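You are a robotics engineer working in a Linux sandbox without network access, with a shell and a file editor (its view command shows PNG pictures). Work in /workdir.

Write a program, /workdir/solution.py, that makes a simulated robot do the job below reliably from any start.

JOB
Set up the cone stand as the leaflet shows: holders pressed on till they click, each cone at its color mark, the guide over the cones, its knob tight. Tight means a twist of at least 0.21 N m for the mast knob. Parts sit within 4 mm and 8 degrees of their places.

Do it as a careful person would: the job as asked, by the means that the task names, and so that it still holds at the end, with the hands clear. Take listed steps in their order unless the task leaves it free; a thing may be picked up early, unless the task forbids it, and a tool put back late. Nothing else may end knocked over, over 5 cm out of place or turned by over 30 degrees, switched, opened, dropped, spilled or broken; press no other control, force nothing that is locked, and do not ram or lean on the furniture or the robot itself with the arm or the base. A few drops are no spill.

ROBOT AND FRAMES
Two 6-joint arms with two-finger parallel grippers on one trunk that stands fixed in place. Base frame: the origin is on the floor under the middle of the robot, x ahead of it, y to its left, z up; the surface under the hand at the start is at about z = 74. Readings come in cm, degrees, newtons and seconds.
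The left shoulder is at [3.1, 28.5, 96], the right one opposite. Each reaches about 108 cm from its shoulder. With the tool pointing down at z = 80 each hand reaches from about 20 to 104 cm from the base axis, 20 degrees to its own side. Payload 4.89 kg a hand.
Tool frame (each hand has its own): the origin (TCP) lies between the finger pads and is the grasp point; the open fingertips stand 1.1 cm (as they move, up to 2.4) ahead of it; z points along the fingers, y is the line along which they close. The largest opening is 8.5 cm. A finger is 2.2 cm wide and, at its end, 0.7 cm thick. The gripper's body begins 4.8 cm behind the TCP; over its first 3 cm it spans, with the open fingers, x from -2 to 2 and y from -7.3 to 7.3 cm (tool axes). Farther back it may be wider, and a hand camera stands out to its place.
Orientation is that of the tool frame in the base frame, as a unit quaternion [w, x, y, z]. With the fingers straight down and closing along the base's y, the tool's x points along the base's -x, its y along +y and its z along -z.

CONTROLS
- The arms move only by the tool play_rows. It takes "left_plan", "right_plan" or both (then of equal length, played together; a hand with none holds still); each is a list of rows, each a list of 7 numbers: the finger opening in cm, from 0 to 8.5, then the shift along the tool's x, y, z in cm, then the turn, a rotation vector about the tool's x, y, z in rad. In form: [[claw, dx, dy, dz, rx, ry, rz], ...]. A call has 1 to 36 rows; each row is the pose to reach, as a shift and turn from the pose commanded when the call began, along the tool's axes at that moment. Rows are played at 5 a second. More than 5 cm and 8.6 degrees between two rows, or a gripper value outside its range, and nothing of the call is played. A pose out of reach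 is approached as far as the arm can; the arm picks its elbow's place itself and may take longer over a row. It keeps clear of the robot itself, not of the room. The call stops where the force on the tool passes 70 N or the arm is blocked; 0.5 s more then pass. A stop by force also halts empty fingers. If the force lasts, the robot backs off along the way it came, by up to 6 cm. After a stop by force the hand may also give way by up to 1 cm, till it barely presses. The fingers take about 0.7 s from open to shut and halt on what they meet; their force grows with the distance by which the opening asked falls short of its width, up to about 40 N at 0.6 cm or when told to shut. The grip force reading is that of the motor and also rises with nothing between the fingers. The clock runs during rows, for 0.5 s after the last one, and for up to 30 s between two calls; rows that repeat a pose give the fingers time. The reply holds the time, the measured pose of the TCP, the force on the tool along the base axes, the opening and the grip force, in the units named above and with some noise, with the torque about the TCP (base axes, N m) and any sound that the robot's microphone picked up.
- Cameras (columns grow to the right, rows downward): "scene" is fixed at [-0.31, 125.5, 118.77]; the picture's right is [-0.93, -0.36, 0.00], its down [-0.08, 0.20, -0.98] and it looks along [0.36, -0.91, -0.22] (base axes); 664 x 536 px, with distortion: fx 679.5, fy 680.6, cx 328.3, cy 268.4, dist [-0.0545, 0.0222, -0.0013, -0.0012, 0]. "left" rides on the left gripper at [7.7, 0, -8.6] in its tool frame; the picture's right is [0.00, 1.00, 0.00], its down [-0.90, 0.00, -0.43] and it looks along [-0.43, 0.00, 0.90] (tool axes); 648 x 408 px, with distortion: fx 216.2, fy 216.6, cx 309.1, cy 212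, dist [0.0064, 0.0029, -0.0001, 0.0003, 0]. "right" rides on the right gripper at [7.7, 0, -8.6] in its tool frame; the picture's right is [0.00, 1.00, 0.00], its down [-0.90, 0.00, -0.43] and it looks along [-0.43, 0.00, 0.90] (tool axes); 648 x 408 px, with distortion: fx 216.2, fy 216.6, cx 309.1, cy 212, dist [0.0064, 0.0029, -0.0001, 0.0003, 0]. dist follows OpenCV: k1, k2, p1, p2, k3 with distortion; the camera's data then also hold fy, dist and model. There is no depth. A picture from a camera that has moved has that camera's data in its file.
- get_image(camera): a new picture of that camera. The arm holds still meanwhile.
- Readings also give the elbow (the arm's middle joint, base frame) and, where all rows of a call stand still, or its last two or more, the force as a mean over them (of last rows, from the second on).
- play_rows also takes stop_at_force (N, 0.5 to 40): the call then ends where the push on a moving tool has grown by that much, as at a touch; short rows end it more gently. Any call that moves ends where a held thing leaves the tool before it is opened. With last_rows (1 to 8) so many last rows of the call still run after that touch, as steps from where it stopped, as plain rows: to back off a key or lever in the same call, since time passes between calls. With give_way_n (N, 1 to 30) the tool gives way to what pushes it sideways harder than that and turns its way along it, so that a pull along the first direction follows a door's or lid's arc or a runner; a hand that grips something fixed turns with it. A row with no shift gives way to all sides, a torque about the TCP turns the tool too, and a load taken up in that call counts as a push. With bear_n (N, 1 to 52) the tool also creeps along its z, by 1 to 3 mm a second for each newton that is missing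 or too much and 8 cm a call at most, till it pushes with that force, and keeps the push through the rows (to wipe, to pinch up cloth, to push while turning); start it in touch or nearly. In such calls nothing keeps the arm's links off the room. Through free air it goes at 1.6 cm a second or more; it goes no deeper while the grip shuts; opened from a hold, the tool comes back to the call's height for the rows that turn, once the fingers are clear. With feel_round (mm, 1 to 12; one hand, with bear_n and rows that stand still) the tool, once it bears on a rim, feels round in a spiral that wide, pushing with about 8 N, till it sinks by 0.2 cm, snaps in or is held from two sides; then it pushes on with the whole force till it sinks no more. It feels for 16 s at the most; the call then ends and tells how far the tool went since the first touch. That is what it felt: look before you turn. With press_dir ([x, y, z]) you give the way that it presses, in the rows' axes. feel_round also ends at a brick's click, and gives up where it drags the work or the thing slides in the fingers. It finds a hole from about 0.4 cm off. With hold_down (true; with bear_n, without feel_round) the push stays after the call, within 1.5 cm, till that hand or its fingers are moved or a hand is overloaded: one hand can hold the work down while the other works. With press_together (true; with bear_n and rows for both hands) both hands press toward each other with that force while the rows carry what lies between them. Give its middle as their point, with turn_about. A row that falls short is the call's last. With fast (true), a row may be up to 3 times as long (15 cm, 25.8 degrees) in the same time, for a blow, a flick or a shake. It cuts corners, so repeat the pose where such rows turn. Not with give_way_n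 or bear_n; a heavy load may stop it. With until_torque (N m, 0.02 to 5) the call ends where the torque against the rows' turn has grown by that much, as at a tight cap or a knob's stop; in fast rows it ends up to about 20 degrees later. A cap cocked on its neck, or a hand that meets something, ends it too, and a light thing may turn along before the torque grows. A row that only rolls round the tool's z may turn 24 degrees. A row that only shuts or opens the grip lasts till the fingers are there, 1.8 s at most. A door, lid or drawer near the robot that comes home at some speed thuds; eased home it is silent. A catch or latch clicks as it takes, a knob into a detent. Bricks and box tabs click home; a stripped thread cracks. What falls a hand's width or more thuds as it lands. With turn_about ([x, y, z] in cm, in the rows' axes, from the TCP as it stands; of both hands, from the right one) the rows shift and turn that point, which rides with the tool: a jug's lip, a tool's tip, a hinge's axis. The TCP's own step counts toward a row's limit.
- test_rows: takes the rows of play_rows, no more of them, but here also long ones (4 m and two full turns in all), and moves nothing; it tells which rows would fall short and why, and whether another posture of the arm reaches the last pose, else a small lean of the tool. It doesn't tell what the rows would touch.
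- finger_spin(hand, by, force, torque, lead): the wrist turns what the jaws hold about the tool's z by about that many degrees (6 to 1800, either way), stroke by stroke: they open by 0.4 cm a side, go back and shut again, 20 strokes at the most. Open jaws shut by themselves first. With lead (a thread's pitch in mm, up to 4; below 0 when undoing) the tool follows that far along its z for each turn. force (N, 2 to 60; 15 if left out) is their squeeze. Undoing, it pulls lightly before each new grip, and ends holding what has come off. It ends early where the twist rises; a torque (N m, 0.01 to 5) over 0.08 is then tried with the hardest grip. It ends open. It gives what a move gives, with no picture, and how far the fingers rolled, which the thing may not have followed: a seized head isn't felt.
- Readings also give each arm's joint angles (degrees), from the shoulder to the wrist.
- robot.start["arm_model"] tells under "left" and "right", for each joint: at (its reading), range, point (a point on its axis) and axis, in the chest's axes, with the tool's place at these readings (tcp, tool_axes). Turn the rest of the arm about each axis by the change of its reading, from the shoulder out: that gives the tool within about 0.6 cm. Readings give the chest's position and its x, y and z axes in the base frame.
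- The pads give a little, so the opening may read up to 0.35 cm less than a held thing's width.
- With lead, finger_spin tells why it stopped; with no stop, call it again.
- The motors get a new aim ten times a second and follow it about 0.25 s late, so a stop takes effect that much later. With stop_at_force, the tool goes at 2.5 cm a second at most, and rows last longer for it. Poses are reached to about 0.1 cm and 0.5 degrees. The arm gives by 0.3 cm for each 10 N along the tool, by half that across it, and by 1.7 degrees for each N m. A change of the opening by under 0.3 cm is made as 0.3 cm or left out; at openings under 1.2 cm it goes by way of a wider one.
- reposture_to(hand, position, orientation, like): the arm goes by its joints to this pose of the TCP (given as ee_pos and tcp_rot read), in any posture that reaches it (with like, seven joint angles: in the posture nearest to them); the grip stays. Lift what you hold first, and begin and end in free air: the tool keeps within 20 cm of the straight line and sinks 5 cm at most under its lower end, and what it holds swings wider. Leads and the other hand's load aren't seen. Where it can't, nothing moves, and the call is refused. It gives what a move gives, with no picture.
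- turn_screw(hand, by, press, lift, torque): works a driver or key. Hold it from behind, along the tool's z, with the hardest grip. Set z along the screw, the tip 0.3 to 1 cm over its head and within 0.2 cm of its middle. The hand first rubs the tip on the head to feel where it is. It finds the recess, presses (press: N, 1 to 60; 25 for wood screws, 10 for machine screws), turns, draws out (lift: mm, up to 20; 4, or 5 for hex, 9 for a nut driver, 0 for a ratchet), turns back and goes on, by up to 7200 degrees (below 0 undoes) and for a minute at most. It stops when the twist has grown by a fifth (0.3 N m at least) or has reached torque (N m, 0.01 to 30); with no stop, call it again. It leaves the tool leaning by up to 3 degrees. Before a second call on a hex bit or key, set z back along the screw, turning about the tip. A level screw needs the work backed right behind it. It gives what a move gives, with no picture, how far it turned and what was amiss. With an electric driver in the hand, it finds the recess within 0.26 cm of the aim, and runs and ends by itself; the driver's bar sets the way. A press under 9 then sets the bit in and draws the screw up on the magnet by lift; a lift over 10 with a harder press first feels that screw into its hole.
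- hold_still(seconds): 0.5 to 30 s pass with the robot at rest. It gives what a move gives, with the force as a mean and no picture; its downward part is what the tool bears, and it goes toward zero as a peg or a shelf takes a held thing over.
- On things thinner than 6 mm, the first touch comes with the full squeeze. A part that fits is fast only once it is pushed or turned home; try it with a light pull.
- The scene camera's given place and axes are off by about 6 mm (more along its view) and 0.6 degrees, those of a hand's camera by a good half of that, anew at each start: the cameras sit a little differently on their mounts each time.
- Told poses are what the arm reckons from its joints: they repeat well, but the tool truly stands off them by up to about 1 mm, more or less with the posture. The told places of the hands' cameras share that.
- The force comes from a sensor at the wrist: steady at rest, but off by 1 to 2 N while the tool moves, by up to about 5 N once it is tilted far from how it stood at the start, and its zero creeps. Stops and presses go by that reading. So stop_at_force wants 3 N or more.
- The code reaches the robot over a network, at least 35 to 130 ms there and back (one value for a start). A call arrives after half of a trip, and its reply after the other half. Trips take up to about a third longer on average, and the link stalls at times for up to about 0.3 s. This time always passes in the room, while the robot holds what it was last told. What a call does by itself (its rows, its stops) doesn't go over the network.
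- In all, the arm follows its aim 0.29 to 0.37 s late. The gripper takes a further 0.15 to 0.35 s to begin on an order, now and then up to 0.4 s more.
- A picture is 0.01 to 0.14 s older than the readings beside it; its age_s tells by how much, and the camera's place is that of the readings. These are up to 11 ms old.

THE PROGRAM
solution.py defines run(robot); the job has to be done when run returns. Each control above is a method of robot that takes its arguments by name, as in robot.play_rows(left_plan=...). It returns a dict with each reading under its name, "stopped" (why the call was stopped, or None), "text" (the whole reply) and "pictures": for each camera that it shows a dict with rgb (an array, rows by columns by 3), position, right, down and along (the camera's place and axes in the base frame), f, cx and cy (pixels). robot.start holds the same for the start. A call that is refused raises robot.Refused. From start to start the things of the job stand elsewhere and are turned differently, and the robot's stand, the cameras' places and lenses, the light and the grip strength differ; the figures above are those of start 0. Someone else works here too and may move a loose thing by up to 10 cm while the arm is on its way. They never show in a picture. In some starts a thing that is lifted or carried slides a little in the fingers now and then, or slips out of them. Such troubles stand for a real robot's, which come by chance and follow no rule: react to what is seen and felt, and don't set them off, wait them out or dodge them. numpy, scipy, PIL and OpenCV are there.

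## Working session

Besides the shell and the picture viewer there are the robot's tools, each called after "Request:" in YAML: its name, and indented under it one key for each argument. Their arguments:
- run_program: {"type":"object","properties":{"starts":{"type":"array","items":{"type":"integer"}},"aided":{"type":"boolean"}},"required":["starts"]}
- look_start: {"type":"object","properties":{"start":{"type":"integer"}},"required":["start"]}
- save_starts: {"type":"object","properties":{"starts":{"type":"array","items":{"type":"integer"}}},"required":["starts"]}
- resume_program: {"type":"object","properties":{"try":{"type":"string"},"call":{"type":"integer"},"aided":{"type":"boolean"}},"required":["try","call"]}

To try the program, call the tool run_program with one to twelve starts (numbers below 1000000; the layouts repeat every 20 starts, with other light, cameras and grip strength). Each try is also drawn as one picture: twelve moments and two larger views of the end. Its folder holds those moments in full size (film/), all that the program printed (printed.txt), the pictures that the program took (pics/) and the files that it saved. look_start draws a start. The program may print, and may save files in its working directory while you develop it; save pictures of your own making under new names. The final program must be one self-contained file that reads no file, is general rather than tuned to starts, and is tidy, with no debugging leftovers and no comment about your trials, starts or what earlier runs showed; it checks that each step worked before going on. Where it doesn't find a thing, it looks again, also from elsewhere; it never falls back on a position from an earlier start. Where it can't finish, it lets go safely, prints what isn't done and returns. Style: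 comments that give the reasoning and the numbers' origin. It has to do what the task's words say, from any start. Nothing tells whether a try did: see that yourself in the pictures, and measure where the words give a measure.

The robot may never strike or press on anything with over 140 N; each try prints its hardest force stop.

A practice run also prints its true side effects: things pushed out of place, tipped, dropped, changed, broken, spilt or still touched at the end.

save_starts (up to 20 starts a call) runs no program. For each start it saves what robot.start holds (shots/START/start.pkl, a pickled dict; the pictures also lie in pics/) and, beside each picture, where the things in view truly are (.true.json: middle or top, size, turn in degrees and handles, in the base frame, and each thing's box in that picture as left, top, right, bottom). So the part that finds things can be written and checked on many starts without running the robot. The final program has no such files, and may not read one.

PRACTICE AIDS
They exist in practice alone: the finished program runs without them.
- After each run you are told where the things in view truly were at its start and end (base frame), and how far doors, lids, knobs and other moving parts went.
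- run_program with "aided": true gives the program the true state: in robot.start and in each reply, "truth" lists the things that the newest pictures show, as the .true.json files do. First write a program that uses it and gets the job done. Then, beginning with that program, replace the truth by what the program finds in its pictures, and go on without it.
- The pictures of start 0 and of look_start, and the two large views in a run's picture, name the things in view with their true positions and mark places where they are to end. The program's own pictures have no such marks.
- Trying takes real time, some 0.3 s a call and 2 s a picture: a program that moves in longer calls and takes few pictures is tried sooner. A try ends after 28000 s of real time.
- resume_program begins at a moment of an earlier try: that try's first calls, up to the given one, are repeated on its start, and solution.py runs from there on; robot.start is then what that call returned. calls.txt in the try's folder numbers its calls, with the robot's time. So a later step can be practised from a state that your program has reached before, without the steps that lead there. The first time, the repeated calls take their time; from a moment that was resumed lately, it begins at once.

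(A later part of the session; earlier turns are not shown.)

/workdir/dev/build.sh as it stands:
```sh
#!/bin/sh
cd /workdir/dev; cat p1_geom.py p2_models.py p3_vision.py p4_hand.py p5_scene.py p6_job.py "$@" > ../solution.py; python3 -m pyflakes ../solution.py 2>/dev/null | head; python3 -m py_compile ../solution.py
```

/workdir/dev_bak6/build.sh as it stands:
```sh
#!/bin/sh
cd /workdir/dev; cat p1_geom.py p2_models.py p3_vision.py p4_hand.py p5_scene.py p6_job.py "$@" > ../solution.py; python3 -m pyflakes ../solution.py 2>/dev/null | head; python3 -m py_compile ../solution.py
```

Request:
run_program:
  starts: [100,101,102,103,104,105,106,107,108,109,110,111]

```text
start 100: the program ran to its end; ended at 907 s after 500 calls; force stops 0; side effects: none; picture: runs/046_start100/film.png
truly, at the start (base frame, cm): cone stand base middle [62.6, 6.7, 78.7], turned -90.0 degrees; thread cone middle [59.7, 44.8, 80.6], turned 145.0 degrees; thread cone middle [50.7, 28.5, 80.6], turned 177.0 degrees; thread cone middle [60.8, 30.3, 80.6], turned 144.0 degrees; thread cone middle [47.8, 43.5, 80.6], turned 114.0 degrees; lower mast middle [66.7, -15.3, 81.9], turned -90.0 degrees; mast rod middle [66.8, -23.3, 82.7], turned -90.0 degrees; thread guide middle [47.0, 6.6, 77.0], turned -90.0 degrees; cone holder middle [46.5, -26.9, 77.1], turned 90.0 degrees; cone holder middle [42.8, -34.9, 77.1], turned 17.0 degrees; cone holder middle [56.5, -16.1, 77.1], turned 45.0 degrees; cone holder middle [59.7, -30.9, 77.1], turned 136.0 degrees; mast knob middle [48.7, -11.9, 75.8], turned 90.0 degrees; cone stand board middle [56.0, 6.6, 75.6], turned -90.0 degrees; cone stand leaflet middle [86.6, 5.4, 87.3], turned -85.0 degrees
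truly, at the end (base frame, cm): cone stand base middle [62.6, 6.7, 78.7], turned -90.0 degrees; thread cone middle [60.6, 18.0, 82.7], turned 100.0 degrees; thread cone middle [60.7, 10.5, 82.7], turned 133.0 degrees; thread cone middle [60.8, 2.9, 82.7], turned 99.0 degrees; thread cone middle [60.8, -4.6, 82.7], turned 114.0 degrees; lower mast middle [67.0, 6.7, 83.5], turned -90.0 degrees; mast rod middle [66.6, 6.7, 95.3], turned -90.0 degrees; thread guide middle [63.5, 6.7, 100.7], turned -90.0 degrees; cone holder middle [60.7, 10.4, 78.7], turned 59.0 degrees; cone holder middle [60.8, -4.5, 78.7], turned -14.0 degrees; cone holder middle [60.6, 17.9, 78.7], turned 38.0 degrees; cone holder middle [60.8, 2.9, 78.7], turned 91.0 degrees; mast knob middle [66.3, 6.7, 102.8], turned 74.0 degrees
The stand is set up.

start 101: the program ran to its end; ended at 1544 s after 791 calls; force stops 0; side effects: none; picture: runs/046_start101/film.png
truly, at the start (base frame, cm): cone stand base middle [62.9, 1.9, 78.7], turned -90.0 degrees; thread cone middle [60.2, 36.8, 80.6], turned 167.0 degrees; thread cone middle [41.6, 25.7, 80.6], turned 29.0 degrees; thread cone middle [62.2, 24.1, 80.6], turned 98.0 degrees; thread cone middle [47.8, 38.5, 80.6], turned 151.0 degrees; lower mast middle [66.7, -20.2, 81.9], turned -90.0 degrees; mast rod middle [66.6, -28.2, 82.7], turned -90.0 degrees; thread guide middle [47.3, 2.0, 77.0], turned -90.0 degrees; cone holder middle [42.0, -26.4, 77.1], turned -31.0 degrees; cone holder middle [41.4, -35.0, 77.1], turned -106.0 degrees; cone holder middle [54.1, -29.0, 77.1], turned -93.0 degrees; cone holder middle [61.9, -41.1, 76.9], turned -57.0 degrees; mast knob middle [41.9, -19.7, 75.8], turned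 -33.0 degrees; cone stand board middle [56.3, 1.9, 75.6], turned -90.0 degrees; cone stand leaflet middle [87.7, 7.7, 87.3], turned -101.0 degrees
truly, at the end (base frame, cm): cone stand base middle [62.9, 1.9, 78.7], turned -90.0 degrees; thread cone middle [61.1, 13.1, 82.7], turned -149.0 degrees; thread cone middle [61.2, 5.6, 82.7], turned 76.0 degrees; thread cone middle [61.0, -1.8, 82.7], turned 68.0 degrees; thread cone middle [60.9, -9.3, 82.7], turned 146.0 degrees; lower mast middle [67.3, 1.8, 83.5], turned -90.0 degrees; mast rod middle [66.9, 1.9, 95.3], turned -90.0 degrees; thread guide middle [63.8, 1.9, 100.7], turned -91.0 degrees; cone holder middle [61.0, 5.6, 78.7], turned -6.0 degrees; cone holder middle [61.0, -1.9, 78.7], turned -77.0 degrees; cone holder middle [61.2, 13.1, 78.7], turned -93.0 degrees; cone holder middle [61.0, -9.4, 78.7], turned -104.0 degrees; mast knob middle [66.6, 1.9, 102.8], turned -48.0 degrees
Trouble with the holder: it isn't where it was.
Trouble with the holder: it isn't where it was.
Trouble with the holder: it isn't where it was.
Trouble with the holder: it isn't where it was.
Trouble with the holder: it isn't where it was.
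Trouble with the holder: it isn't where it was.
Trouble with the holder: it isn't where it was.
Trouble with the cone: stopped in row 3 (left hand): the held thing left the tool.
The stand is set up.

start 102: the program ran to its end; ended at 905 s after 516 calls; force stops 0; side effects: none; picture: runs/046_start102/film.png
truly, at the start (base frame, cm): cone stand base middle [72.9, 13.0, 78.7], turned -89.0 degrees; thread cone middle [72.2, 43.7, 80.6], turned -43.0 degrees; thread cone middle [58.7, 33.1, 80.6], turned -48.0 degrees; thread cone middle [70.2, 34.6, 80.6], turned 17.0 degrees; thread cone middle [59.9, 51.8, 80.6], turned -132.0 degrees; lower mast middle [77.2, -8.9, 81.9], turned -89.0 degrees; mast rod middle [77.3, -16.9, 82.7], turned -89.0 degrees; thread guide middle [57.4, 12.7, 77.0], turned -89.0 degrees; cone holder middle [57.7, -19.5, 77.1], turned -154.0 degrees; cone holder middle [52.6, -28.7, 77.1], turned -128.0 degrees; cone holder middle [68.7, -11.7, 77.1], turned 49.0 degrees; cone holder middle [71.2, -25.0, 77.1], turned -154.0 degrees; mast knob middle [58.8, -8.2, 75.8], turned -177.0 degrees; cone stand board middle [66.4, 12.9, 75.6], turned -89.0 degrees
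truly, at the end (base frame, cm): cone stand base middle [72.9, 13.0, 78.7], turned -89.0 degrees; thread cone middle [70.9, 24.2, 82.7], turned -88.0 degrees; thread cone middle [71.0, 16.7, 82.7], turned -93.0 degrees; thread cone middle [71.2, 9.3, 82.7], turned 46.0 degrees; thread cone middle [71.3, 1.7, 82.7], turned -133.0 degrees; lower mast middle [77.4, 13.1, 83.5], turned -89.0 degrees; mast rod middle [77.0, 13.0, 95.3], turned -89.0 degrees; thread guide middle [73.8, 13.0, 100.7], turned -90.0 degrees; cone holder middle [71.0, 16.6, 78.7], turned 176.0 degrees; cone holder middle [71.3, 1.7, 78.7], turned -159.0 degrees; cone holder middle [70.9, 24.2, 78.7], turned 65.0 degrees; cone holder middle [71.1, 9.2, 78.7], turned 175.0 degrees; mast knob middle [76.6, 13.0, 102.8], turned 165.0 degrees
The stand is set up.

start 103: the program ran to its end; ended at 841 s after 494 calls; force stops 0; side effects: none; picture: runs/046_start103/film.png
truly, at the start (base frame, cm): cone stand base middle [67.8, -2.5, 78.7], turned -90.0 degrees; thread cone middle [65.3, 37.7, 80.6], turned -118.0 degrees; thread cone middle [48.4, 20.8, 80.6], turned -25.0 degrees; thread cone middle [66.1, 22.5, 80.6], turned -7.0 degrees; thread cone middle [53.7, 34.1, 80.6], turned 58.0 degrees; lower mast middle [71.9, -24.4, 81.9], turned -90.0 degrees; mast rod middle [72.0, -32.4, 82.7], turned -90.0 degrees; thread guide middle [52.3, -2.5, 77.0], turned -90.0 degrees; cone holder middle [45.5, -27.7, 77.1], turned -64.0 degrees; cone holder middle [46.1, -42.7, 77.1], turned 74.0 degrees; cone holder middle [59.7, -27.3, 77.1], turned 14.0 degrees; cone holder middle [58.3, -40.4, 77.1], turned 14.0 degrees; mast knob middle [47.3, -19.2, 75.8], turned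 -160.0 degrees; cone stand board middle [61.3, -2.5, 75.6], turned -90.0 degrees; cone stand leaflet middle [94.4, -0.6, 87.3], turned -97.0 degrees
truly, at the end (base frame, cm): cone stand base middle [67.8, -2.4, 78.7], turned -90.0 degrees; thread cone middle [66.0, 8.8, 82.7], turned -88.0 degrees; thread cone middle [66.0, 1.3, 82.7], turned -69.0 degrees; thread cone middle [66.0, -6.1, 82.7], turned -36.0 degrees; thread cone middle [66.0, -13.7, 82.7], turned 58.0 degrees; lower mast middle [72.3, -2.4, 83.5], turned -90.0 degrees; mast rod middle [71.8, -2.4, 95.3], turned -90.0 degrees; thread guide middle [68.7, -2.5, 100.7], turned -90.0 degrees; cone holder middle [66.0, 1.3, 78.7], turned -95.0 degrees; cone holder middle [66.0, -13.7, 78.7], turned 43.0 degrees; cone holder middle [65.9, 8.8, 78.7], turned 15.0 degrees; cone holder middle [66.0, -6.2, 78.7], turned 44.0 degrees; mast knob middle [71.5, -2.4, 102.8], turned -176.0 degrees
The stand is set up.

start 104: the program ran to its end; ended at 870 s after 502 calls; force stops 0; side effects: none; picture: runs/046_start104/film.png
truly, at the start (base frame, cm): cone stand base middle [57.7, 10.3, 78.7], turned -90.0 degrees; thread cone middle [55.8, 51.4, 80.6], turned 18.0 degrees; thread cone middle [45.7, 29.7, 80.6], turned -100.0 degrees; thread cone middle [55.1, 32.6, 80.6], turned -152.0 degrees; thread cone middle [42.1, 41.0, 80.6], turned -151.0 degrees; lower mast middle [61.8, -11.7, 81.9], turned -90.0 degrees; mast rod middle [61.9, -19.7, 82.7], turned -90.0 degrees; thread guide middle [42.2, 10.2, 77.0], turned -90.0 degrees; cone holder middle [36.2, -18.3, 77.1], turned -63.0 degrees; cone holder middle [35.8, -26.3, 77.1], turned -41.0 degrees; cone holder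 middle [52.9, -9.9, 77.1], turned -41.0 degrees; cone holder middle [54.7, -24.7, 77.1], turned 8.0 degrees; mast knob middle [35.6, -7.2, 75.8], turned 54.0 degrees; cone stand leaflet middle [84.4, 15.3, 87.3], turned -95.0 degrees; cone stand board middle [51.2, 10.2, 75.6], turned -90.0 degrees
truly, at the end (base frame, cm): cone stand base middle [57.8, 10.3, 78.7], turned -90.0 degrees; thread cone middle [55.9, 21.6, 82.7], turned -28.0 degrees; thread cone middle [56.0, 14.0, 82.7], turned -56.0 degrees; thread cone middle [56.0, 6.6, 82.7], turned 162.0 degrees; thread cone middle [56.0, -0.9, 82.7], turned -151.0 degrees; lower mast middle [62.2, 10.3, 83.5], turned -90.0 degrees; mast rod middle [61.8, 10.3, 95.3], turned -90.0 degrees; thread guide middle [58.7, 10.3, 100.7], turned -90.0 degrees; cone holder middle [55.9, 14.0, 78.7], turned -95.0 degrees; cone holder middle [56.0, -1.0, 78.7], turned -68.0 degrees; cone holder middle [55.9, 21.6, 78.7], turned -37.0 degrees; cone holder middle [55.9, 6.6, 78.7], turned -25.0 degrees; mast knob middle [61.5, 10.3, 102.8], turned 39.0 degrees
The stand is set up.

start 105: the program ran to its end; ended at 966 s after 547 calls; force stops 0; side effects: none; picture: runs/046_start105/film.png
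truly, at the start (base frame, cm): cone stand base middle [62.8, 12.6, 78.7], turned -91.0 degrees; thread cone middle [65.3, 47.7, 80.6], turned 165.0 degrees; thread cone middle [44.6, 38.2, 80.6], turned 170.0 degrees; thread cone middle [59.6, 35.7, 80.6], turned -171.0 degrees; thread cone middle [55.3, 44.7, 80.6], turned -77.0 degrees; lower mast middle [66.3, -9.4, 81.9], turned -91.0 degrees; mast rod middle [66.2, -17.4, 82.7], turned -91.0 degrees; thread guide middle [47.2, 12.9, 77.0], turned -91.0 degrees; cone holder middle [41.6, -13.8, 77.1], turned -92.0 degrees; cone holder middle [47.9, -23.8, 77.1], turned 7.0 degrees; cone holder middle [50.8, -10.6, 77.1], turned -155.0 degrees; cone holder middle [58.6, -21.0, 77.1], turned 20.0 degrees; mast knob middle [43.2, -5.6, 75.8], turned 180.0 degrees; cone stand board middle [56.2, 12.8, 75.6], turned -91.0 degrees; cone stand leaflet middle [90.3, 14.9, 87.3], turned -90.0 degrees
truly, at the end (base frame, cm): cone stand base middle [62.8, 12.6, 78.7], turned -91.0 degrees; thread cone middle [61.3, 23.9, 82.7], turned -150.0 degrees; thread cone middle [61.1, 16.4, 82.7], turned -146.0 degrees; thread cone middle [61.0, 9.0, 82.7], turned -127.0 degrees; thread cone middle [60.9, 1.4, 82.7], turned -77.0 degrees; lower mast middle [67.2, 12.6, 83.5], turned -91.0 degrees; mast rod middle [66.8, 12.6, 95.3], turned -91.0 degrees; thread guide middle [63.7, 12.6, 100.7], turned -92.0 degrees; cone holder middle [61.1, 16.4, 78.7], turned -62.0 degrees; cone holder middle [60.7, 1.4, 78.7], turned 31.0 degrees; cone holder middle [61.1, 23.9, 78.7], turned -154.0 degrees; cone holder middle [60.9, 8.9, 78.7], turned 64.0 degrees; mast knob middle [66.5, 12.6, 102.8], turned 160.0 degrees
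Trouble with the knob: it was gone when the hand got there.
The stand is set up.

start 106: the program ran to its end; ended at 1042 s after 577 calls; force stops 0; side effects: none; picture: runs/046_start106/film.png
truly, at the start (base frame, cm): cone stand base middle [78.1, -4.0, 78.7], turned -90.0 degrees; thread cone middle [75.4, 34.6, 80.6], turned 147.0 degrees; thread cone middle [56.8, 14.9, 80.6], turned -26.0 degrees; thread cone middle [78.9, 15.9, 80.6], turned -177.0 degrees; thread cone middle [66.4, 34.9, 80.6], turned 158.0 degrees; lower mast middle [82.0, -26.0, 81.9], turned -90.0 degrees; mast rod middle [82.0, -34.0, 82.7], turned -90.0 degrees; thread guide middle [62.5, -4.0, 77.0], turned -90.0 degrees; cone holder middle [65.0, -30.6, 77.1], turned 4.0 degrees; cone holder middle [63.7, -47.4, 76.8], turned 168.0 degrees; cone holder middle [74.0, -31.0, 77.1], turned 86.0 degrees; cone holder middle [74.2, -45.2, 77.1], turned 97.0 degrees; mast knob middle [67.8, -22.8, 75.8], turned -53.0 degrees; cone stand board middle [71.5, -4.0, 75.6], turned -90.0 degrees
truly, at the end (base frame, cm): cone stand base middle [78.0, -4.0, 78.7], turned -90.0 degrees; thread cone middle [76.3, 7.2, 82.7], turned -168.0 degrees; thread cone middle [76.1, -0.2, 82.7], turned -71.0 degrees; thread cone middle [76.2, -7.8, 82.7], turned 168.0 degrees; thread cone middle [76.2, -15.3, 82.7], turned 128.0 degrees; thread guide middle [79.0, -3.9, 100.7], turned -92.0 degrees; cone holder middle [76.2, -0.2, 78.7], turned 33.0 degrees; cone holder middle [76.2, -15.2, 78.7], turned -164.0 degrees; cone holder middle [76.2, 7.2, 78.7], turned 116.0 degrees; cone holder middle [76.2, -7.8, 78.7], turned 68.0 degrees
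Trouble with the holder: it isn't where it was.
The stand is set up.

start 107: the program ran to its end; ended at 989 s after 566 calls; force stops 0; side effects: none; picture: runs/046_start107/film.png
truly, at the start (base frame, cm): cone stand base middle [78.5, 11.3, 78.7], turned -90.0 degrees; thread cone middle [75.9, 43.7, 80.6], turned -14.0 degrees; thread cone middle [67.5, 35.4, 80.6], turned -101.0 degrees; thread cone middle [78.0, 34.0, 80.6], turned -36.0 degrees; thread cone middle [67.5, 50.1, 80.6], turned 101.0 degrees; lower mast middle [82.4, -10.7, 81.9], turned -90.0 degrees; mast rod middle [82.3, -18.7, 82.7], turned -90.0 degrees; thread guide middle [63.0, 11.4, 77.0], turned -90.0 degrees; cone holder middle [68.6, -13.4, 77.1], turned 72.0 degrees; cone holder middle [66.5, -31.8, 76.9], turned -18.0 degrees; cone holder middle [76.7, -9.5, 77.1], turned -121.0 degrees; cone holder middle [76.6, -26.5, 77.1], turned 11.0 degrees; mast knob middle [57.0, -6.1, 75.8], turned 71.0 degrees; cone stand board middle [72.0, 11.3, 75.6], turned -90.0 degrees
truly, at the end (base frame, cm): cone stand base middle [78.5, 11.3, 78.7], turned -90.0 degrees; thread cone middle [76.7, 22.5, 82.7], turned 17.0 degrees; thread cone middle [76.7, 15.0, 82.7], turned -58.0 degrees; thread cone middle [76.7, 7.5, 82.7], turned 9.0 degrees; thread cone middle [76.6, 0.1, 82.7], turned 101.0 degrees; lower mast middle [82.9, 11.2, 83.5], turned -90.0 degrees; mast rod middle [82.5, 11.3, 95.3], turned -90.0 degrees; thread guide middle [79.4, 11.3, 100.7], turned -91.0 degrees; cone holder middle [76.7, 15.0, 78.7], turned 87.0 degrees; cone holder middle [76.6, 0.0, 78.7], turned 52.0 degrees; cone holder middle [76.7, 22.5, 78.7], turned -95.0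 degrees; cone holder middle [76.6, 7.5, 78.7], turned 40.0 degrees; mast knob middle [82.2, 11.3, 102.8], turned 55.0 degrees
Trouble with the cone: stopped in row 3 (left hand): the held thing left the tool.
The stand is set up.

start 108: the program ran to its end; ended at 916 s after 500 calls; force stops 0; side effects: none; picture: runs/046_start108/film.png
truly, at the start (base frame, cm): cone stand base middle [63.4, 3.7, 78.7], turned -91.0 degrees; thread cone middle [63.3, 41.6, 80.6], turned 68.0 degrees; thread cone middle [50.9, 30.0, 80.6], turned -94.0 degrees; thread cone middle [59.1, 29.8, 80.6], turned -86.0 degrees; thread cone middle [49.0, 40.2, 80.6], turned 114.0 degrees; lower mast middle [67.1, -18.4, 81.9], turned -91.0 degrees; mast rod middle [67.0, -26.4, 82.7], turned -91.0 degrees; thread guide middle [47.8, 3.9, 77.0], turned -91.0 degrees; cone holder middle [43.8, -22.6, 77.1], turned -1.0 degrees; cone holder middle [46.4, -31.6, 77.1], turned 89.0 degrees; cone holder middle [60.5, -21.4, 77.1], turned -74.0 degrees; cone holder middle [63.2, -33.5, 77.1], turned -133.0 degrees; mast knob middle [49.0, -16.5, 75.8], turned 40.0 degrees; cone stand board middle [56.8, 3.8, 75.6], turned -91.0 degrees; cone stand leaflet middle [90.4, -1.4, 87.3], turned -94.0 degrees
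truly, at the end (base frame, cm): cone stand base middle [63.4, 3.7, 78.7], turned -91.0 degrees; thread cone middle [61.8, 14.9, 82.7], turned 115.0 degrees; thread cone middle [61.7, 7.5, 82.7], turned -49.0 degrees; thread cone middle [61.5, 0.0, 82.7], turned -40.0 degrees; thread cone middle [61.3, -7.5, 82.7], turned 114.0 degrees; lower mast middle [67.8, 3.6, 83.5], turned -91.0 degrees; mast rod middle [67.4, 3.6, 95.3], turned -91.0 degrees; thread guide middle [64.3, 3.7, 100.7], turned -92.0 degrees; cone holder middle [61.6, 7.5, 78.7], turned 15.0 degrees; cone holder middle [61.3, -7.5, 78.7], turned 135.0 degrees; cone holder middle [61.8, 15.0, 78.7], turned -73.0 degrees; cone holder middle [61.5, 0.0, 78.7], turned -118.0 degrees; mast knob middle [67.1, 3.6, 102.8], turned 23.0 degrees
The stand is set up.

start 109: the program ran to its end; ended at 849 s after 490 calls; force stops 0; side effects: none; picture: runs/046_start109/film.png
truly, at the start (base frame, cm): cone stand base middle [72.5, -1.6, 78.7], turned -91.0 degrees; thread cone middle [75.5, 30.2, 80.6], turned 176.0 degrees; thread cone middle [52.3, 21.4, 80.6], turned -43.0 degrees; thread cone middle [73.6, 18.7, 80.6], turned 91.0 degrees; thread cone middle [64.6, 36.7, 80.6], turned -81.0 degrees; lower mast middle [76.0, -23.7, 81.9], turned -91.0 degrees; mast rod middle [75.9, -31.7, 82.7], turned -91.0 degrees; thread guide middle [56.9, -1.3, 77.0], turned -91.0 degrees; cone holder middle [55.4, -28.3, 77.1], turned 89.0 degrees; cone holder middle [52.4, -36.0, 77.1], turned 168.0 degrees; cone holder middle [62.0, -33.4, 77.1], turned -102.0 degrees; cone holder middle [72.8, -42.5, 77.1], turned 23.0 degrees; mast knob middle [60.3, -22.1, 75.8], turned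 16.0 degrees; cone stand board middle [65.9, -1.5, 75.6], turned -91.0 degrees; cone stand leaflet middle [98.8, -15.5, 87.3], turned -89.0 degrees
truly, at the end (base frame, cm): cone stand base middle [72.5, -1.6, 78.7], turned -91.0 degrees; thread cone middle [70.9, 9.6, 82.7], turned -139.0 degrees; thread cone middle [70.7, 2.2, 82.7], turned 2.0 degrees; thread cone middle [70.6, -5.3, 82.7], turned 136.0 degrees; thread cone middle [70.4, -12.9, 82.7], turned -81.0 degrees; lower mast middle [76.9, -1.7, 83.5], turned -91.0 degrees; mast rod middle [76.5, -1.7, 95.3], turned -91.0 degrees; thread guide middle [73.4, -1.6, 100.7], turned -92.0 degrees; cone holder middle [70.9, 9.7, 78.7], turned 90.0 degrees; cone holder middle [70.6, -5.3, 78.7], turned -161.0 degrees; cone holder middle [70.8, 2.2, 78.7], turned -75.0 degrees; cone holder middle [70.5, -12.8, 78.7], turned 69.0 degrees; mast knob middle [76.2, -1.7, 102.8], turned 2.0 degrees
The stand is set up.

start 110: the program ran to its end; ended at 1152 s after 672 calls; force stops 0; side effects: none; picture: runs/046_start110/film.png
truly, at the start (base frame, cm): cone stand base middle [77.7, -0.1, 78.7], turned -90.0 degrees; thread cone middle [74.7, 34.3, 80.6], turned -145.0 degrees; thread cone middle [61.0, 21.0, 80.6], turned -131.0 degrees; thread cone middle [71.1, 25.0, 80.6], turned 3.0 degrees; thread cone middle [62.8, 35.7, 80.6], turned 58.0 degrees; lower mast middle [81.8, -22.1, 81.9], turned -90.0 degrees; mast rod middle [81.8, -30.1, 82.7], turned -90.0 degrees; thread guide middle [62.1, -0.2, 77.0], turned -90.0 degrees; cone holder middle [58.1, -26.3, 77.1], turned 7.0 degrees; cone holder middle [61.8, -37.5, 77.1], turned -169.0 degrees; cone holder middle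 [73.5, -29.9, 77.1], turned 47.0 degrees; cone holder middle [76.8, -41.0, 77.1], turned 170.0 degrees; mast knob middle [66.8, -21.6, 75.8], turned -91.0 degrees; cone stand board middle [71.1, -0.1, 75.6], turned -90.0 degrees
truly, at the end (base frame, cm): cone stand base middle [77.7, -0.1, 78.7], turned -90.0 degrees; thread cone middle [75.8, 11.2, 82.7], turned 171.0 degrees; thread cone middle [75.8, 3.7, 82.7], turned -161.0 degrees; thread cone middle [75.9, -3.8, 82.7], turned 32.0 degrees; thread cone middle [76.0, -11.4, 82.7], turned 58.0 degrees; lower mast middle [82.1, -0.1, 83.5], turned -90.0 degrees; mast rod middle [81.7, -0.1, 95.3], turned -90.0 degrees; thread guide middle [78.6, -0.2, 100.7], turned -90.0 degrees; cone holder middle [75.8, 3.7, 78.7], turned -23.0 degrees; cone holder middle [75.9, -3.8, 78.7], turned 161.0 degrees; cone holder middle [75.8, 11.1, 78.7], turned 53.0 degrees; cone holder middle [75.9, -11.3, 78.7], turned 140.0 degrees; mast knob middle [81.4, -0.2, 102.8], turned -74.0 degrees
Trouble with the holder: stopped in row 5 (right hand): the held thing left the tool.
Trouble with the guide: it has swung in the fingers.
The stand is set up.

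start 111: the program ran to its end; ended at 970 s after 543 calls; force stops 0; side effects: none; picture: runs/046_start111/film.png
truly, at the start (base frame, cm): cone stand base middle [72.9, 5.4, 78.7], turned -90.0 degrees; thread cone middle [71.3, 46.2, 80.6], turned 179.0 degrees; thread cone middle [57.5, 26.3, 80.6], turned -36.0 degrees; thread cone middle [71.1, 29.5, 80.6], turned -104.0 degrees; thread cone middle [61.1, 38.3, 80.6], turned -120.0 degrees; lower mast middle [77.1, -16.6, 81.9], turned -90.0 degrees; mast rod middle [77.1, -24.6, 82.7], turned -90.0 degrees; thread guide middle [57.4, 5.2, 77.0], turned -90.0 degrees; cone holder middle [52.0, -14.9, 77.1], turned -73.0 degrees; cone holder middle [52.1, -28.4, 77.1], turned -130.0 degrees; cone holder middle [61.4, -19.9, 77.1], turned 100.0 degrees; cone holder middle [64.2, -35.5, 77.1], turned -101.0 degrees; mast knob middle [59.0, -13.3, 75.8], turned 90.0 degrees; cone stand board middle [66.4, 5.3, 75.6], turned -90.0 degrees; cone stand leaflet middle [96.0, 20.0, 87.3], turned -85.0 degrees
truly, at the end (base frame, cm): cone stand base middle [73.0, 5.4, 78.7], turned -90.0 degrees; thread cone middle [71.1, 16.6, 82.7], turned 134.0 degrees; thread cone middle [71.2, 9.1, 82.7], turned -81.0 degrees; thread cone middle [71.1, 1.6, 82.7], turned -150.0 degrees; thread cone middle [71.3, -5.9, 82.7], turned -119.0 degrees; lower mast middle [77.4, 5.4, 83.5], turned -90.0 degrees; mast rod middle [77.0, 5.4, 95.3], turned -90.0 degrees; thread guide middle [73.9, 5.3, 100.7], turned -91.0 degrees; cone holder middle [71.1, 9.1, 78.7], turned -57.0 degrees; cone holder middle [71.1, 1.6, 78.7], turned -167.0 degrees; cone holder middle [71.1, 16.6, 78.7], turned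 103.0 degrees; cone holder middle [71.2, -5.9, 78.7], turned -134.0 degrees; mast knob middle [76.6, 5.3, 102.8], turned 75.0 degrees
Trouble with the mast: stopped in row 5 (right hand): the held thing left the tool.
The stand is set up.
```

View /workdir/runs/046_start106/film.png

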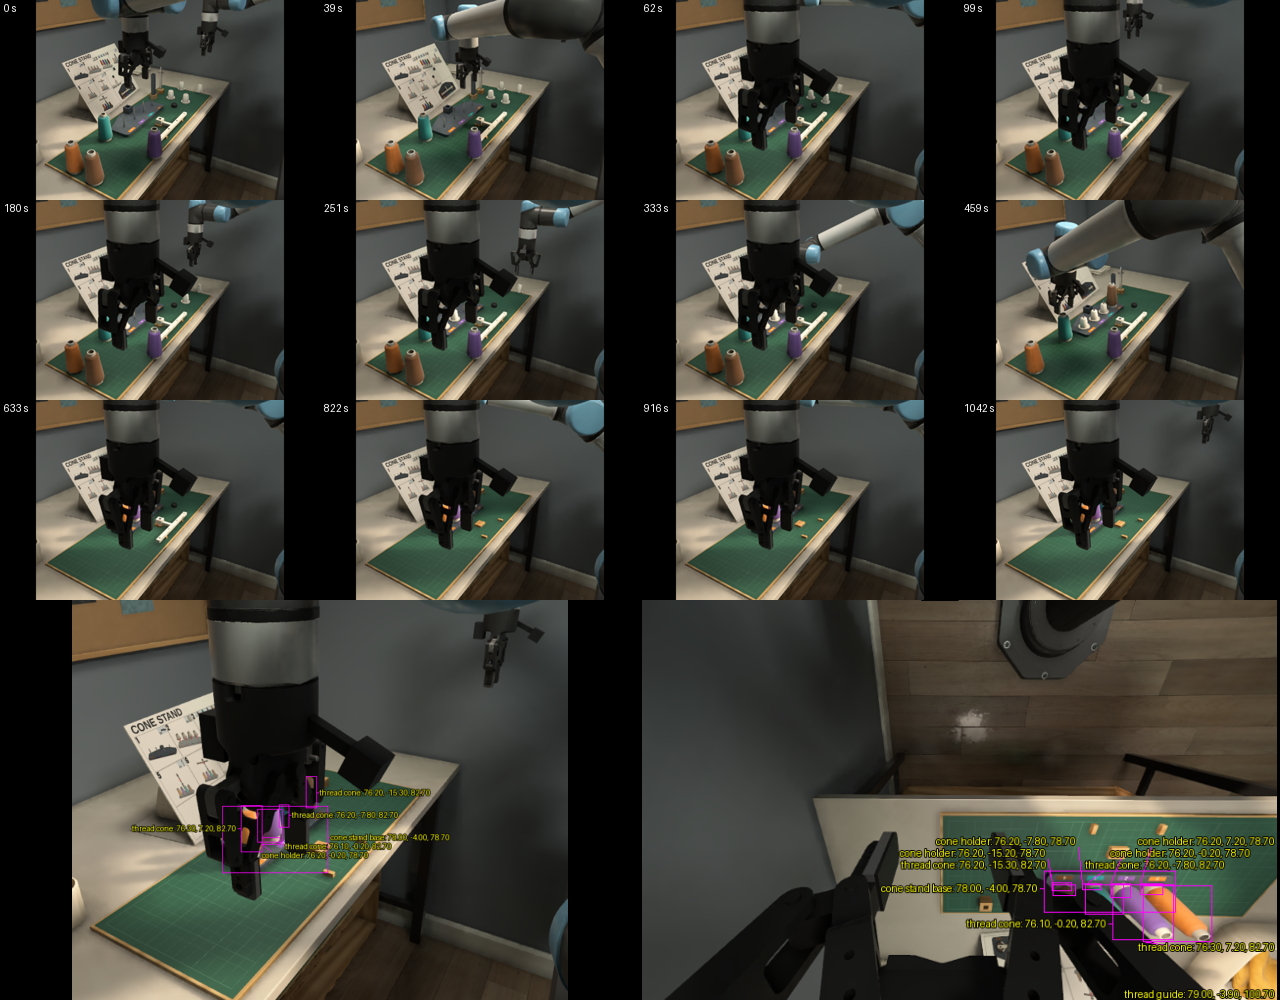

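```bash
cd /workdir/runs/046_start101 && ls . film && ls pics | wc -l && cat printed.txt && grep -n -i 'get_image' calls.txt | sed -n 1,110p | awk '{printf "%s | ", $0} END {print ""}' | cut -c1-5000; cat /tmp/w.py
```

```text
.:
calls.txt
film
film.png
pics
printed.txt
solution.py

film:
00_0s.png
01_42s.png
02_76s.png
03_147s.png
04_210s.png
05_309s.png
06_471s.png
07_705s.png
08_1000s.png
09_1168s.png
10_1366s.png
11_1544s.png
324
Trouble with the holder: it isn't where it was.
Trouble with the holder: it isn't where it was.
Trouble with the holder: it isn't where it was.
Trouble with the holder: it isn't where it was.
Trouble with the holder: it isn't where it was.
Trouble with the holder: it isn't where it was.
Trouble with the holder: it isn't where it was.
Trouble with the cone: stopped in row 3 (left hand): the held thing left the tool.
The stand is set up.
3:3 3.3 s get_image | 4:4 3.4 s get_image | 9:9 11.8 s get_image | 12:12 16.7 s get_image | 15:15 21.4 s get_image | 19:19 27.5 s get_image | 22:22 32.5 s get_image | 25:25 36.9 s get_image | 29:29 44.8 s get_image | 32:32 48.0 s get_image | 35:35 51.1 s get_image | 40:40 59.4 s get_image | 43:43 65.0 s get_image | 46:46 69.8 s get_image | 50:50 75.9 s get_image | 54:54 82.0 s get_image | 57:57 86.2 s get_image | 61:61 94.0 s get_image | 64:64 97.2 s get_image | 67:67 100.3 s get_image | 70:70 132.9 s get_image | 74:74 137.8 s get_image | 77:77 142.4 s get_image | 83:83 154.8 s get_image | 94:94 170.6 s get_image | 98:98 177.4 s get_image | 102:102 182.3 s get_image | 105:105 186.8 s get_image | 110:110 196.6 s get_image | 120:120 211.2 s get_image | 126:126 223.3 s get_image | 130:130 228.7 s get_image | 134:134 234.2 s get_image | 140:140 245.4 s get_image | 144:144 250.9 s get_image | 148:148 256.5 s get_image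 | 152:152 260.6 s get_image | 157:157 298.7 s get_image | 161:161 304.2 s get_image | 165:165 309.8 s get_image | 172:172 324.3 s get_image | 176:176 328.4 s get_image | 180:180 333.7 s get_image | 184:184 339.2 s get_image | 188:188 374.7 s get_image | 192:192 379.2 s get_image | 196:196 384.7 s get_image | 203:203 399.0 s get_image | 207:207 404.3 s get_image | 211:211 409.8 s get_image | 215:215 413.7 s get_image | 219:219 449.1 s get_image | 223:223 453.7 s get_image | 227:227 459.1 s get_image | 234:234 474.0 s get_image | 238:238 479.5 s get_image | 242:242 485.0 s get_image | 246:246 489.5 s get_image | 251:251 527.7 s get_image | 255:255 533.2 s get_image | 259:259 537.7 s get_image | 265:265 547.9 s get_image | 269:269 552.4 s get_image | 273:273 557.9 s get_image | 277:277 563.4 s get_image | 281:281 598.8 s get_image | 285:285 603.3 s get_image | 289:289 608.8 s get_image | 296:296 622.4 s get_image | 300:300 626.5 s get_image | 304:304 632.0 s get_image | 308:308 637.3 s get_image | 314:314 677.9 s get_image | 319:319 686.1 s get_image | 323:323 690.6 s get_image | 330:330 704.7 s get_image | 334:334 710.2 s get_image | 338:338 715.8 s get_image | 342:342 721.1 s get_image | 348:348 760.4 s get_image | 351:351 763.6 s get_image | 354:354 766.8 s get_image | 359:359 774.0 s get_image | 362:362 777.2 s get_image | 365:365 780.3 s get_image | 368:368 813.3 s get_image | 372:372 818.4 s get_image | 375:375 822.9 s get_image | 380:380 832.9 s get_image | 390:390 847.5 s get_image | 394:394 855.2 s get_image | 399:399 863.5 s get_image | 403:403 867.4 s get_image | 407:407 874.7 s get_image | 410:410 879.3 s get_image | 416:416 890.1 s get_image | 425:425 904.1 s get_image | 431:431 913.5 s get_image | 434:434 916.6 s get_image | 437:437 921.4 s get_image | 443:443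 934.5 s get_image | 452:452 948.0 s get_image | 456:456 953.9 s get_image | 459:459 957.3 s get_image | 462:462 962.0 s get_image | 468:468 973.3 s get_image | 476:476 985.7 s get_image | 480:480 991.6 s get_image | 483:483 995.0 s get_image | 486:486 999.8 s get_image | 
import os; os.chdir('/workdir/dev'); __file__='/workdir/dev/dv.py'
exec(open('dv.py').read())
class FakeRobot:
    def __init__(s,d): s.start=d
def job_of(run,snap):
    st=pickle.load(open(f'../runs/{run}/snap_{snap}.pkl','rb'))
    d=pickle.load(open(f'../shots/{int(run.split("start")[1])%20}/start.pkl','rb')); job=Job(FakeRobot(d)); sc=job.scene=scene_of(f'{run}/snap_{snap}.pkl')
    for h,d in zip(job.hands,st['hands']): h.pose=Pose(*d['pose']); h.width=d['width']; h.opening=d['opening']; h.gripped=d['gripped']
    for p,d in zip(sc.parts,st['parts']):
        if d['carrier'] and d['carrier'][0]=='hand': p.put(p.pose,job.hands[d['carrier'][1]])
    return job
```

```bash
cd /workdir/runs/046_start106 && ls pics/*.png | tail -4 && python3 - <<'EOF'
import glob
from PIL import Image
fs=sorted(glob.glob('pics/*.png'))[-4:]
ims=[Image.open(f) for f in fs]; w,h=ims[0].size
s=Image.new('RGB',(2*w,2*h))
for k,im in enumerate(ims): s.paste(im,((k%2)*w,(k//2)*h))
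s.save('/tmp/a.png')
EOF
cd /workdir/dev && cat dv.py && cat k6.py && ./build.sh x_log.py
```

```text
pics/619_right.png
pics/620_right.png
pics/624_right.png
pics/627_right.png
# dev helpers
import pickle,sys,os,glob,json,time
HERE=os.path.dirname(os.path.abspath(__file__))
for f in ('p1_geom.py','p2_models.py','p3_vision.py','p4_hand.py','p5_scene.py','p6_job.py'): exec(open(os.path.join(HERE,f)).read())
np.set_printoptions(precision=3,suppress=True,linewidth=170)
View.no=-1
KINDS={k.name:k for k in KIT}
def overlay(view,items,sc=3,crop=None,screens=(),g=0.7,label=''):
    im=cv2.resize(view.rgb[:,:,::-1],None,fx=sc,fy=sc,interpolation=cv2.INTER_CUBIC); im=(255*(np.clip(im,0,255)/255)**g).astype(np.uint8)
    allp=[]
    for shape,pose in items:
        e,n,o,w=view.match(shape,pose,2,[s for s in screens if s[1] is not pose])
        if not len(e): continue
        uv=(view.project(e[:,:3])+0.5)*sc-0.5; allp.append(uv)
        for p,oo,ww in zip(uv,o,w):
            c=(0,255,0) if ww>0.3 and abs(oo)<0.8 else (0,200,255) if ww>0.3 else (0,0,255)
            cv2.circle(im,(int(p[0]*16),int(p[1]*16)),14,c,-1,cv2.LINE_AA,4)
    if crop:
        c=np.vstack(allp) if allp else np.array([[300*sc,200*sc]]); c=(c.max(0)+c.min(0))/2
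        im=cv2.getRectSubPix(im,crop,(float(int(c[0])),float(int(c[1]))))
    cv2.putText(im,label,(3,14),0,0.5,(0,255,255),1)
    return im
def sheet(ims,cols,out='/tmp/a.png'):
    h=max(i.shape[0] for i in ims); w=max(i.shape[1] for i in ims)
    ims=[cv2.copyMakeBorder(i,0,h-i.shape[0],0,w-i.shape[1],0) for i in ims]
    while len(ims)%cols: ims.append(ims[0]*0)
    cv2.imwrite(out,np.vstack([np.hstack(ims[i:i+cols]) for i in range(0,len(ims),cols)]))
def load(name,final=True):
    d=os.path.join(HERE,'../runs',name); log=pickle.load(open(d+'/log.pkl','rb'))
    files=[f for f in sorted(glob.glob(d+'/pics/*.json'),key=lambda f:int(os.path.basename(f).split('_')[0])) if not os.path.basename(f).startswith('000') and 'true' not in f and 'scene' not in f]
    metas=[(f,np.array(json.load(open(f))['position'])) for f in files]; files=[]; k=0
    for e in log:
        want=(Pose(*e['tool'])@Pose(*e['eye'])).p+e['bias']
        while np.linalg.norm(metas[k][1]-want)>0.25: k+=1
        files.append(metas[k][0]); k+=1
    last={e['side']:e for e in log}; out=[]
    for i,(f,e) in enumerate(zip(files,log)):
        pic=json.load(open(f)); pic['rgb']=cv2.imread(f[:-5]+'.png')[:,:,::-1]
        c=last[e['side']] if final else e
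        tool=Pose(*e['tool']).shifted(e['bias']-c['bias']); told=tool@Pose(*e['eye']) if 'eye' in e else camera_pose(pic).shifted(-c['bias'])
        v=View(pic,told,Pose(*c['mount']),(gripper_shape(e['width']),tool)); v.tag=e['tag']; v.side=e['side']; v.tool=tool; v.width=e['width']; v.no=i; v.age=pic.get('age_s')
        v.parts=[(n,Pose(p,R),h) for n,p,R,h in e['parts']]; out.append(v)
    return out
def cut(v,point,half=40,sc=3,g=0.7,label=''):
    u=v.project(np.array(point,float)); im=cv2.getRectSubPix(v.rgb[:,:,::-1].copy(),(2*half,2*half),(float(u[0]),float(u[1])))
    im=cv2.resize(im,None,fx=sc,fy=sc,interpolation=cv2.INTER_CUBIC); im=(255*(np.clip(im,0,255)/255)**g).astype(np.uint8)
    cv2.putText(im,label or f'{v.no}',(3,14),0,0.5,(0,255,255),1); return im
def whole(v,sc=1,g=0.7):
    im=cv2.resize(v.rgb[:,:,::-1],None,fx=sc,fy=sc,interpolation=cv2.INTER_AREA); im=(255*(np.clip(im,0,255)/255)**g).astype(np.uint8)
    cv2.putText(im,f'{v.no} {v.tag}',(3,14),0,0.5,(0,255,255),1); return im
def scene_of(path):
    st=pickle.load(open(os.path.join(HERE,'../runs',path),'rb'))
    sc=Scene(Pose(*st['board'])); sc.parts=[]
    for d in st['parts']:
        p=Part(KINDS[d['kind']]); p.local=Pose(*d['local']); p.colour=d['colour']; p.lost=d.get('lost',False)
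        for k in ('seat','home'): setattr(p,k,d.get(k) and Pose(*d[k]))
        sc.parts.append(p)
    for d,p in zip(st['parts'],sc.parts):
        if d['carrier'] and d['carrier'][0]=='part': p.carrier=sc.parts[d['carrier'][1]]
        elif d['carrier']: p.local=Pose(*st['hands'][d['carrier'][1]]['pose'])@p.local; p.lost=True
    for k,(_,_,p) in st['blocks'].items(): sc.blocks[KINDS[k]]=(KINDS[k].blocks,Pose(*p))
    if st.get('leaflet'): sc.room[-1]=(LEAFLET,Pose(*st['leaflet']))
    return sc

def run(robot):
    def f():
        name, call = {5: ('043_start71', 528), 9: ('043_start73', 650)}[5 if robot.start['time_s'] < 1e9 and WHICH == 71 else 9]
        job = restore(Counted(robot, call), f'/workdir/runs/{name}/snap_{call}.pkl')
        sc = job.scene
        if WHICH == 71: job.recover(sc.one(GUIDE), sc.one(ROD), np.array((0, 0, COLLAR_TOP), float))
        rest_of(job)
    devrun(f)
WHICH = 71
```

View /tmp/a.png

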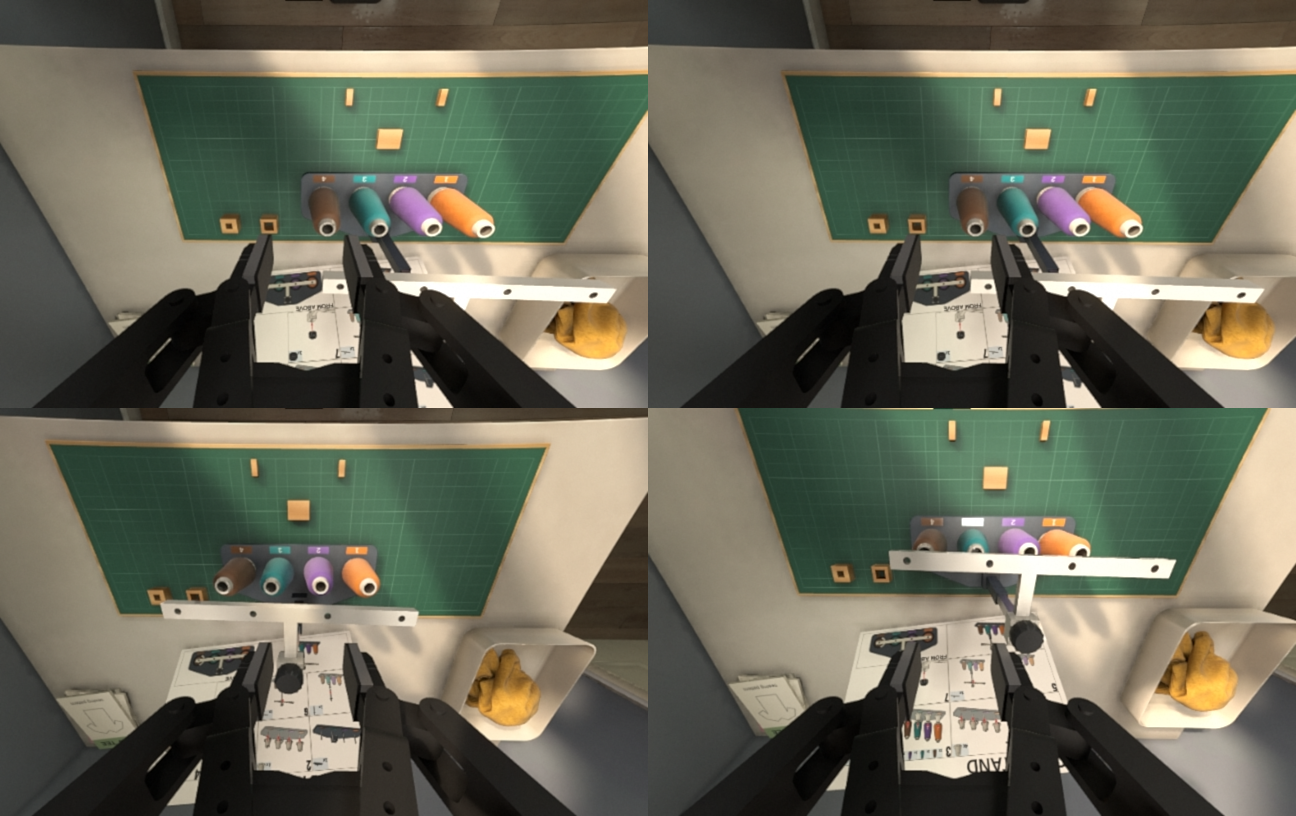

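Request:
run_program:
  starts: [101,106]
  aided: true

```text
start 101: the program ran to its end; ended at 879 s after 524 calls; force stops 0; side effects: none; picture: runs/047_start101/film.png
truly, at the start (base frame, cm): cone stand base middle [62.9, 1.9, 78.7], turned -90.0 degrees; thread cone middle [60.2, 36.8, 80.6], turned 167.0 degrees; thread cone middle [41.6, 25.7, 80.6], turned 29.0 degrees; thread cone middle [62.2, 24.1, 80.6], turned 98.0 degrees; thread cone middle [47.8, 38.5, 80.6], turned 151.0 degrees; lower mast middle [66.7, -20.2, 81.9], turned -90.0 degrees; mast rod middle [66.6, -28.2, 82.7], turned -90.0 degrees; thread guide middle [47.3, 2.0, 77.0], turned -90.0 degrees; cone holder middle [42.0, -26.4, 77.1], turned -31.0 degrees; cone holder middle [41.4, -35.0, 77.1], turned -106.0 degrees; cone holder middle [54.1, -29.0, 77.1], turned -93.0 degrees; cone holder middle [61.9, -41.1, 76.9], turned -57.0 degrees; mast knob middle [41.9, -19.7, 75.8], turned -33.0 degrees; cone stand board middle [56.3, 1.9, 75.6], turned -90.0 degrees; cone stand leaflet middle [87.7, 7.7, 87.3], turned -101.0 degrees
truly, at the end (base frame, cm): cone stand base middle [62.9, 1.9, 78.7], turned -90.0 degrees; thread cone middle [61.2, 13.1, 82.7], turned -148.0 degrees; thread cone middle [61.2, 5.6, 82.7], turned 75.0 degrees; thread cone middle [61.0, -1.8, 82.7], turned 143.0 degrees; thread cone middle [61.0, -9.3, 82.7], turned 144.0 degrees; lower mast middle [67.3, 1.8, 83.5], turned -90.0 degrees; mast rod middle [66.9, 1.8, 95.3], turned -90.0 degrees; thread guide middle [63.8, 1.8, 100.7], turned -91.0 degrees; cone holder middle [61.1, 5.6, 78.7], turned -4.0 degrees; cone holder middle [61.1, -1.9, 78.7], turned -93.0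 degrees; cone holder middle [61.2, 13.1, 78.7], turned -96.0 degrees; cone holder middle [61.0, -9.3, 78.7], turned -12.0 degrees; mast knob middle [66.6, 1.8, 102.8], turned -53.0 degrees
pecks 0 0 0 0 0 0 0 0 0 0 0 0 
The stand is set up. cpu 236

start 106: the program ran to its end; ended at 1068 s after 605 calls; force stops 0; side effects: none; picture: runs/047_start106/film.png
truly, at the start (base frame, cm): cone stand base middle [78.1, -4.0, 78.7], turned -90.0 degrees; thread cone middle [75.4, 34.6, 80.6], turned 147.0 degrees; thread cone middle [56.8, 14.9, 80.6], turned -26.0 degrees; thread cone middle [78.9, 15.9, 80.6], turned -177.0 degrees; thread cone middle [66.4, 34.9, 80.6], turned 158.0 degrees; lower mast middle [82.0, -26.0, 81.9], turned -90.0 degrees; mast rod middle [82.0, -34.0, 82.7], turned -90.0 degrees; thread guide middle [62.5, -4.0, 77.0], turned -90.0 degrees; cone holder middle [65.0, -30.6, 77.1], turned 4.0 degrees; cone holder middle [63.7, -47.4, 76.8], turned 168.0 degrees; cone holder middle [74.0, -31.0, 77.1], turned 86.0 degrees; cone holder middle [74.2, -45.2, 77.1], turned 97.0 degrees; mast knob middle [67.8, -22.8, 75.8], turned -53.0 degrees; cone stand board middle [71.5, -4.0, 75.6], turned -90.0 degrees
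truly, at the end (base frame, cm): cone stand base middle [78.1, -4.0, 78.7], turned -90.0 degrees; thread cone middle [76.2, 7.2, 82.7], turned 102.0 degrees; thread cone middle [76.3, -0.3, 82.7], turned -71.0 degrees; thread cone middle [76.3, -7.7, 82.7], turned 168.0 degrees; thread cone middle [76.3, -15.3, 82.7], turned 128.0 degrees; lower mast middle [82.5, -4.0, 83.5], turned -90.0 degrees; mast rod middle [82.1, -4.0, 95.3], turned -90.0 degrees; thread guide middle [79.0, -3.9, 100.7], turned -91.0 degrees; cone holder middle [76.2, -0.2, 78.7], turned -28.0 degrees; cone holder middle [76.2, -15.2, 78.7], turned -162.0 degrees; cone holder middle [76.2, 7.2, 78.7], turned 116.0 degrees; cone holder middle [76.3, -7.8, 78.7], turned 128.0 degrees; mast knob middle [81.8, -4.0, 102.8], turned -67.0 degrees
pecks 0 0 0 0 0 0 0 0 0 0 0 0 
holder: it isn't where it was. | The stand is set up. cpu 294
```

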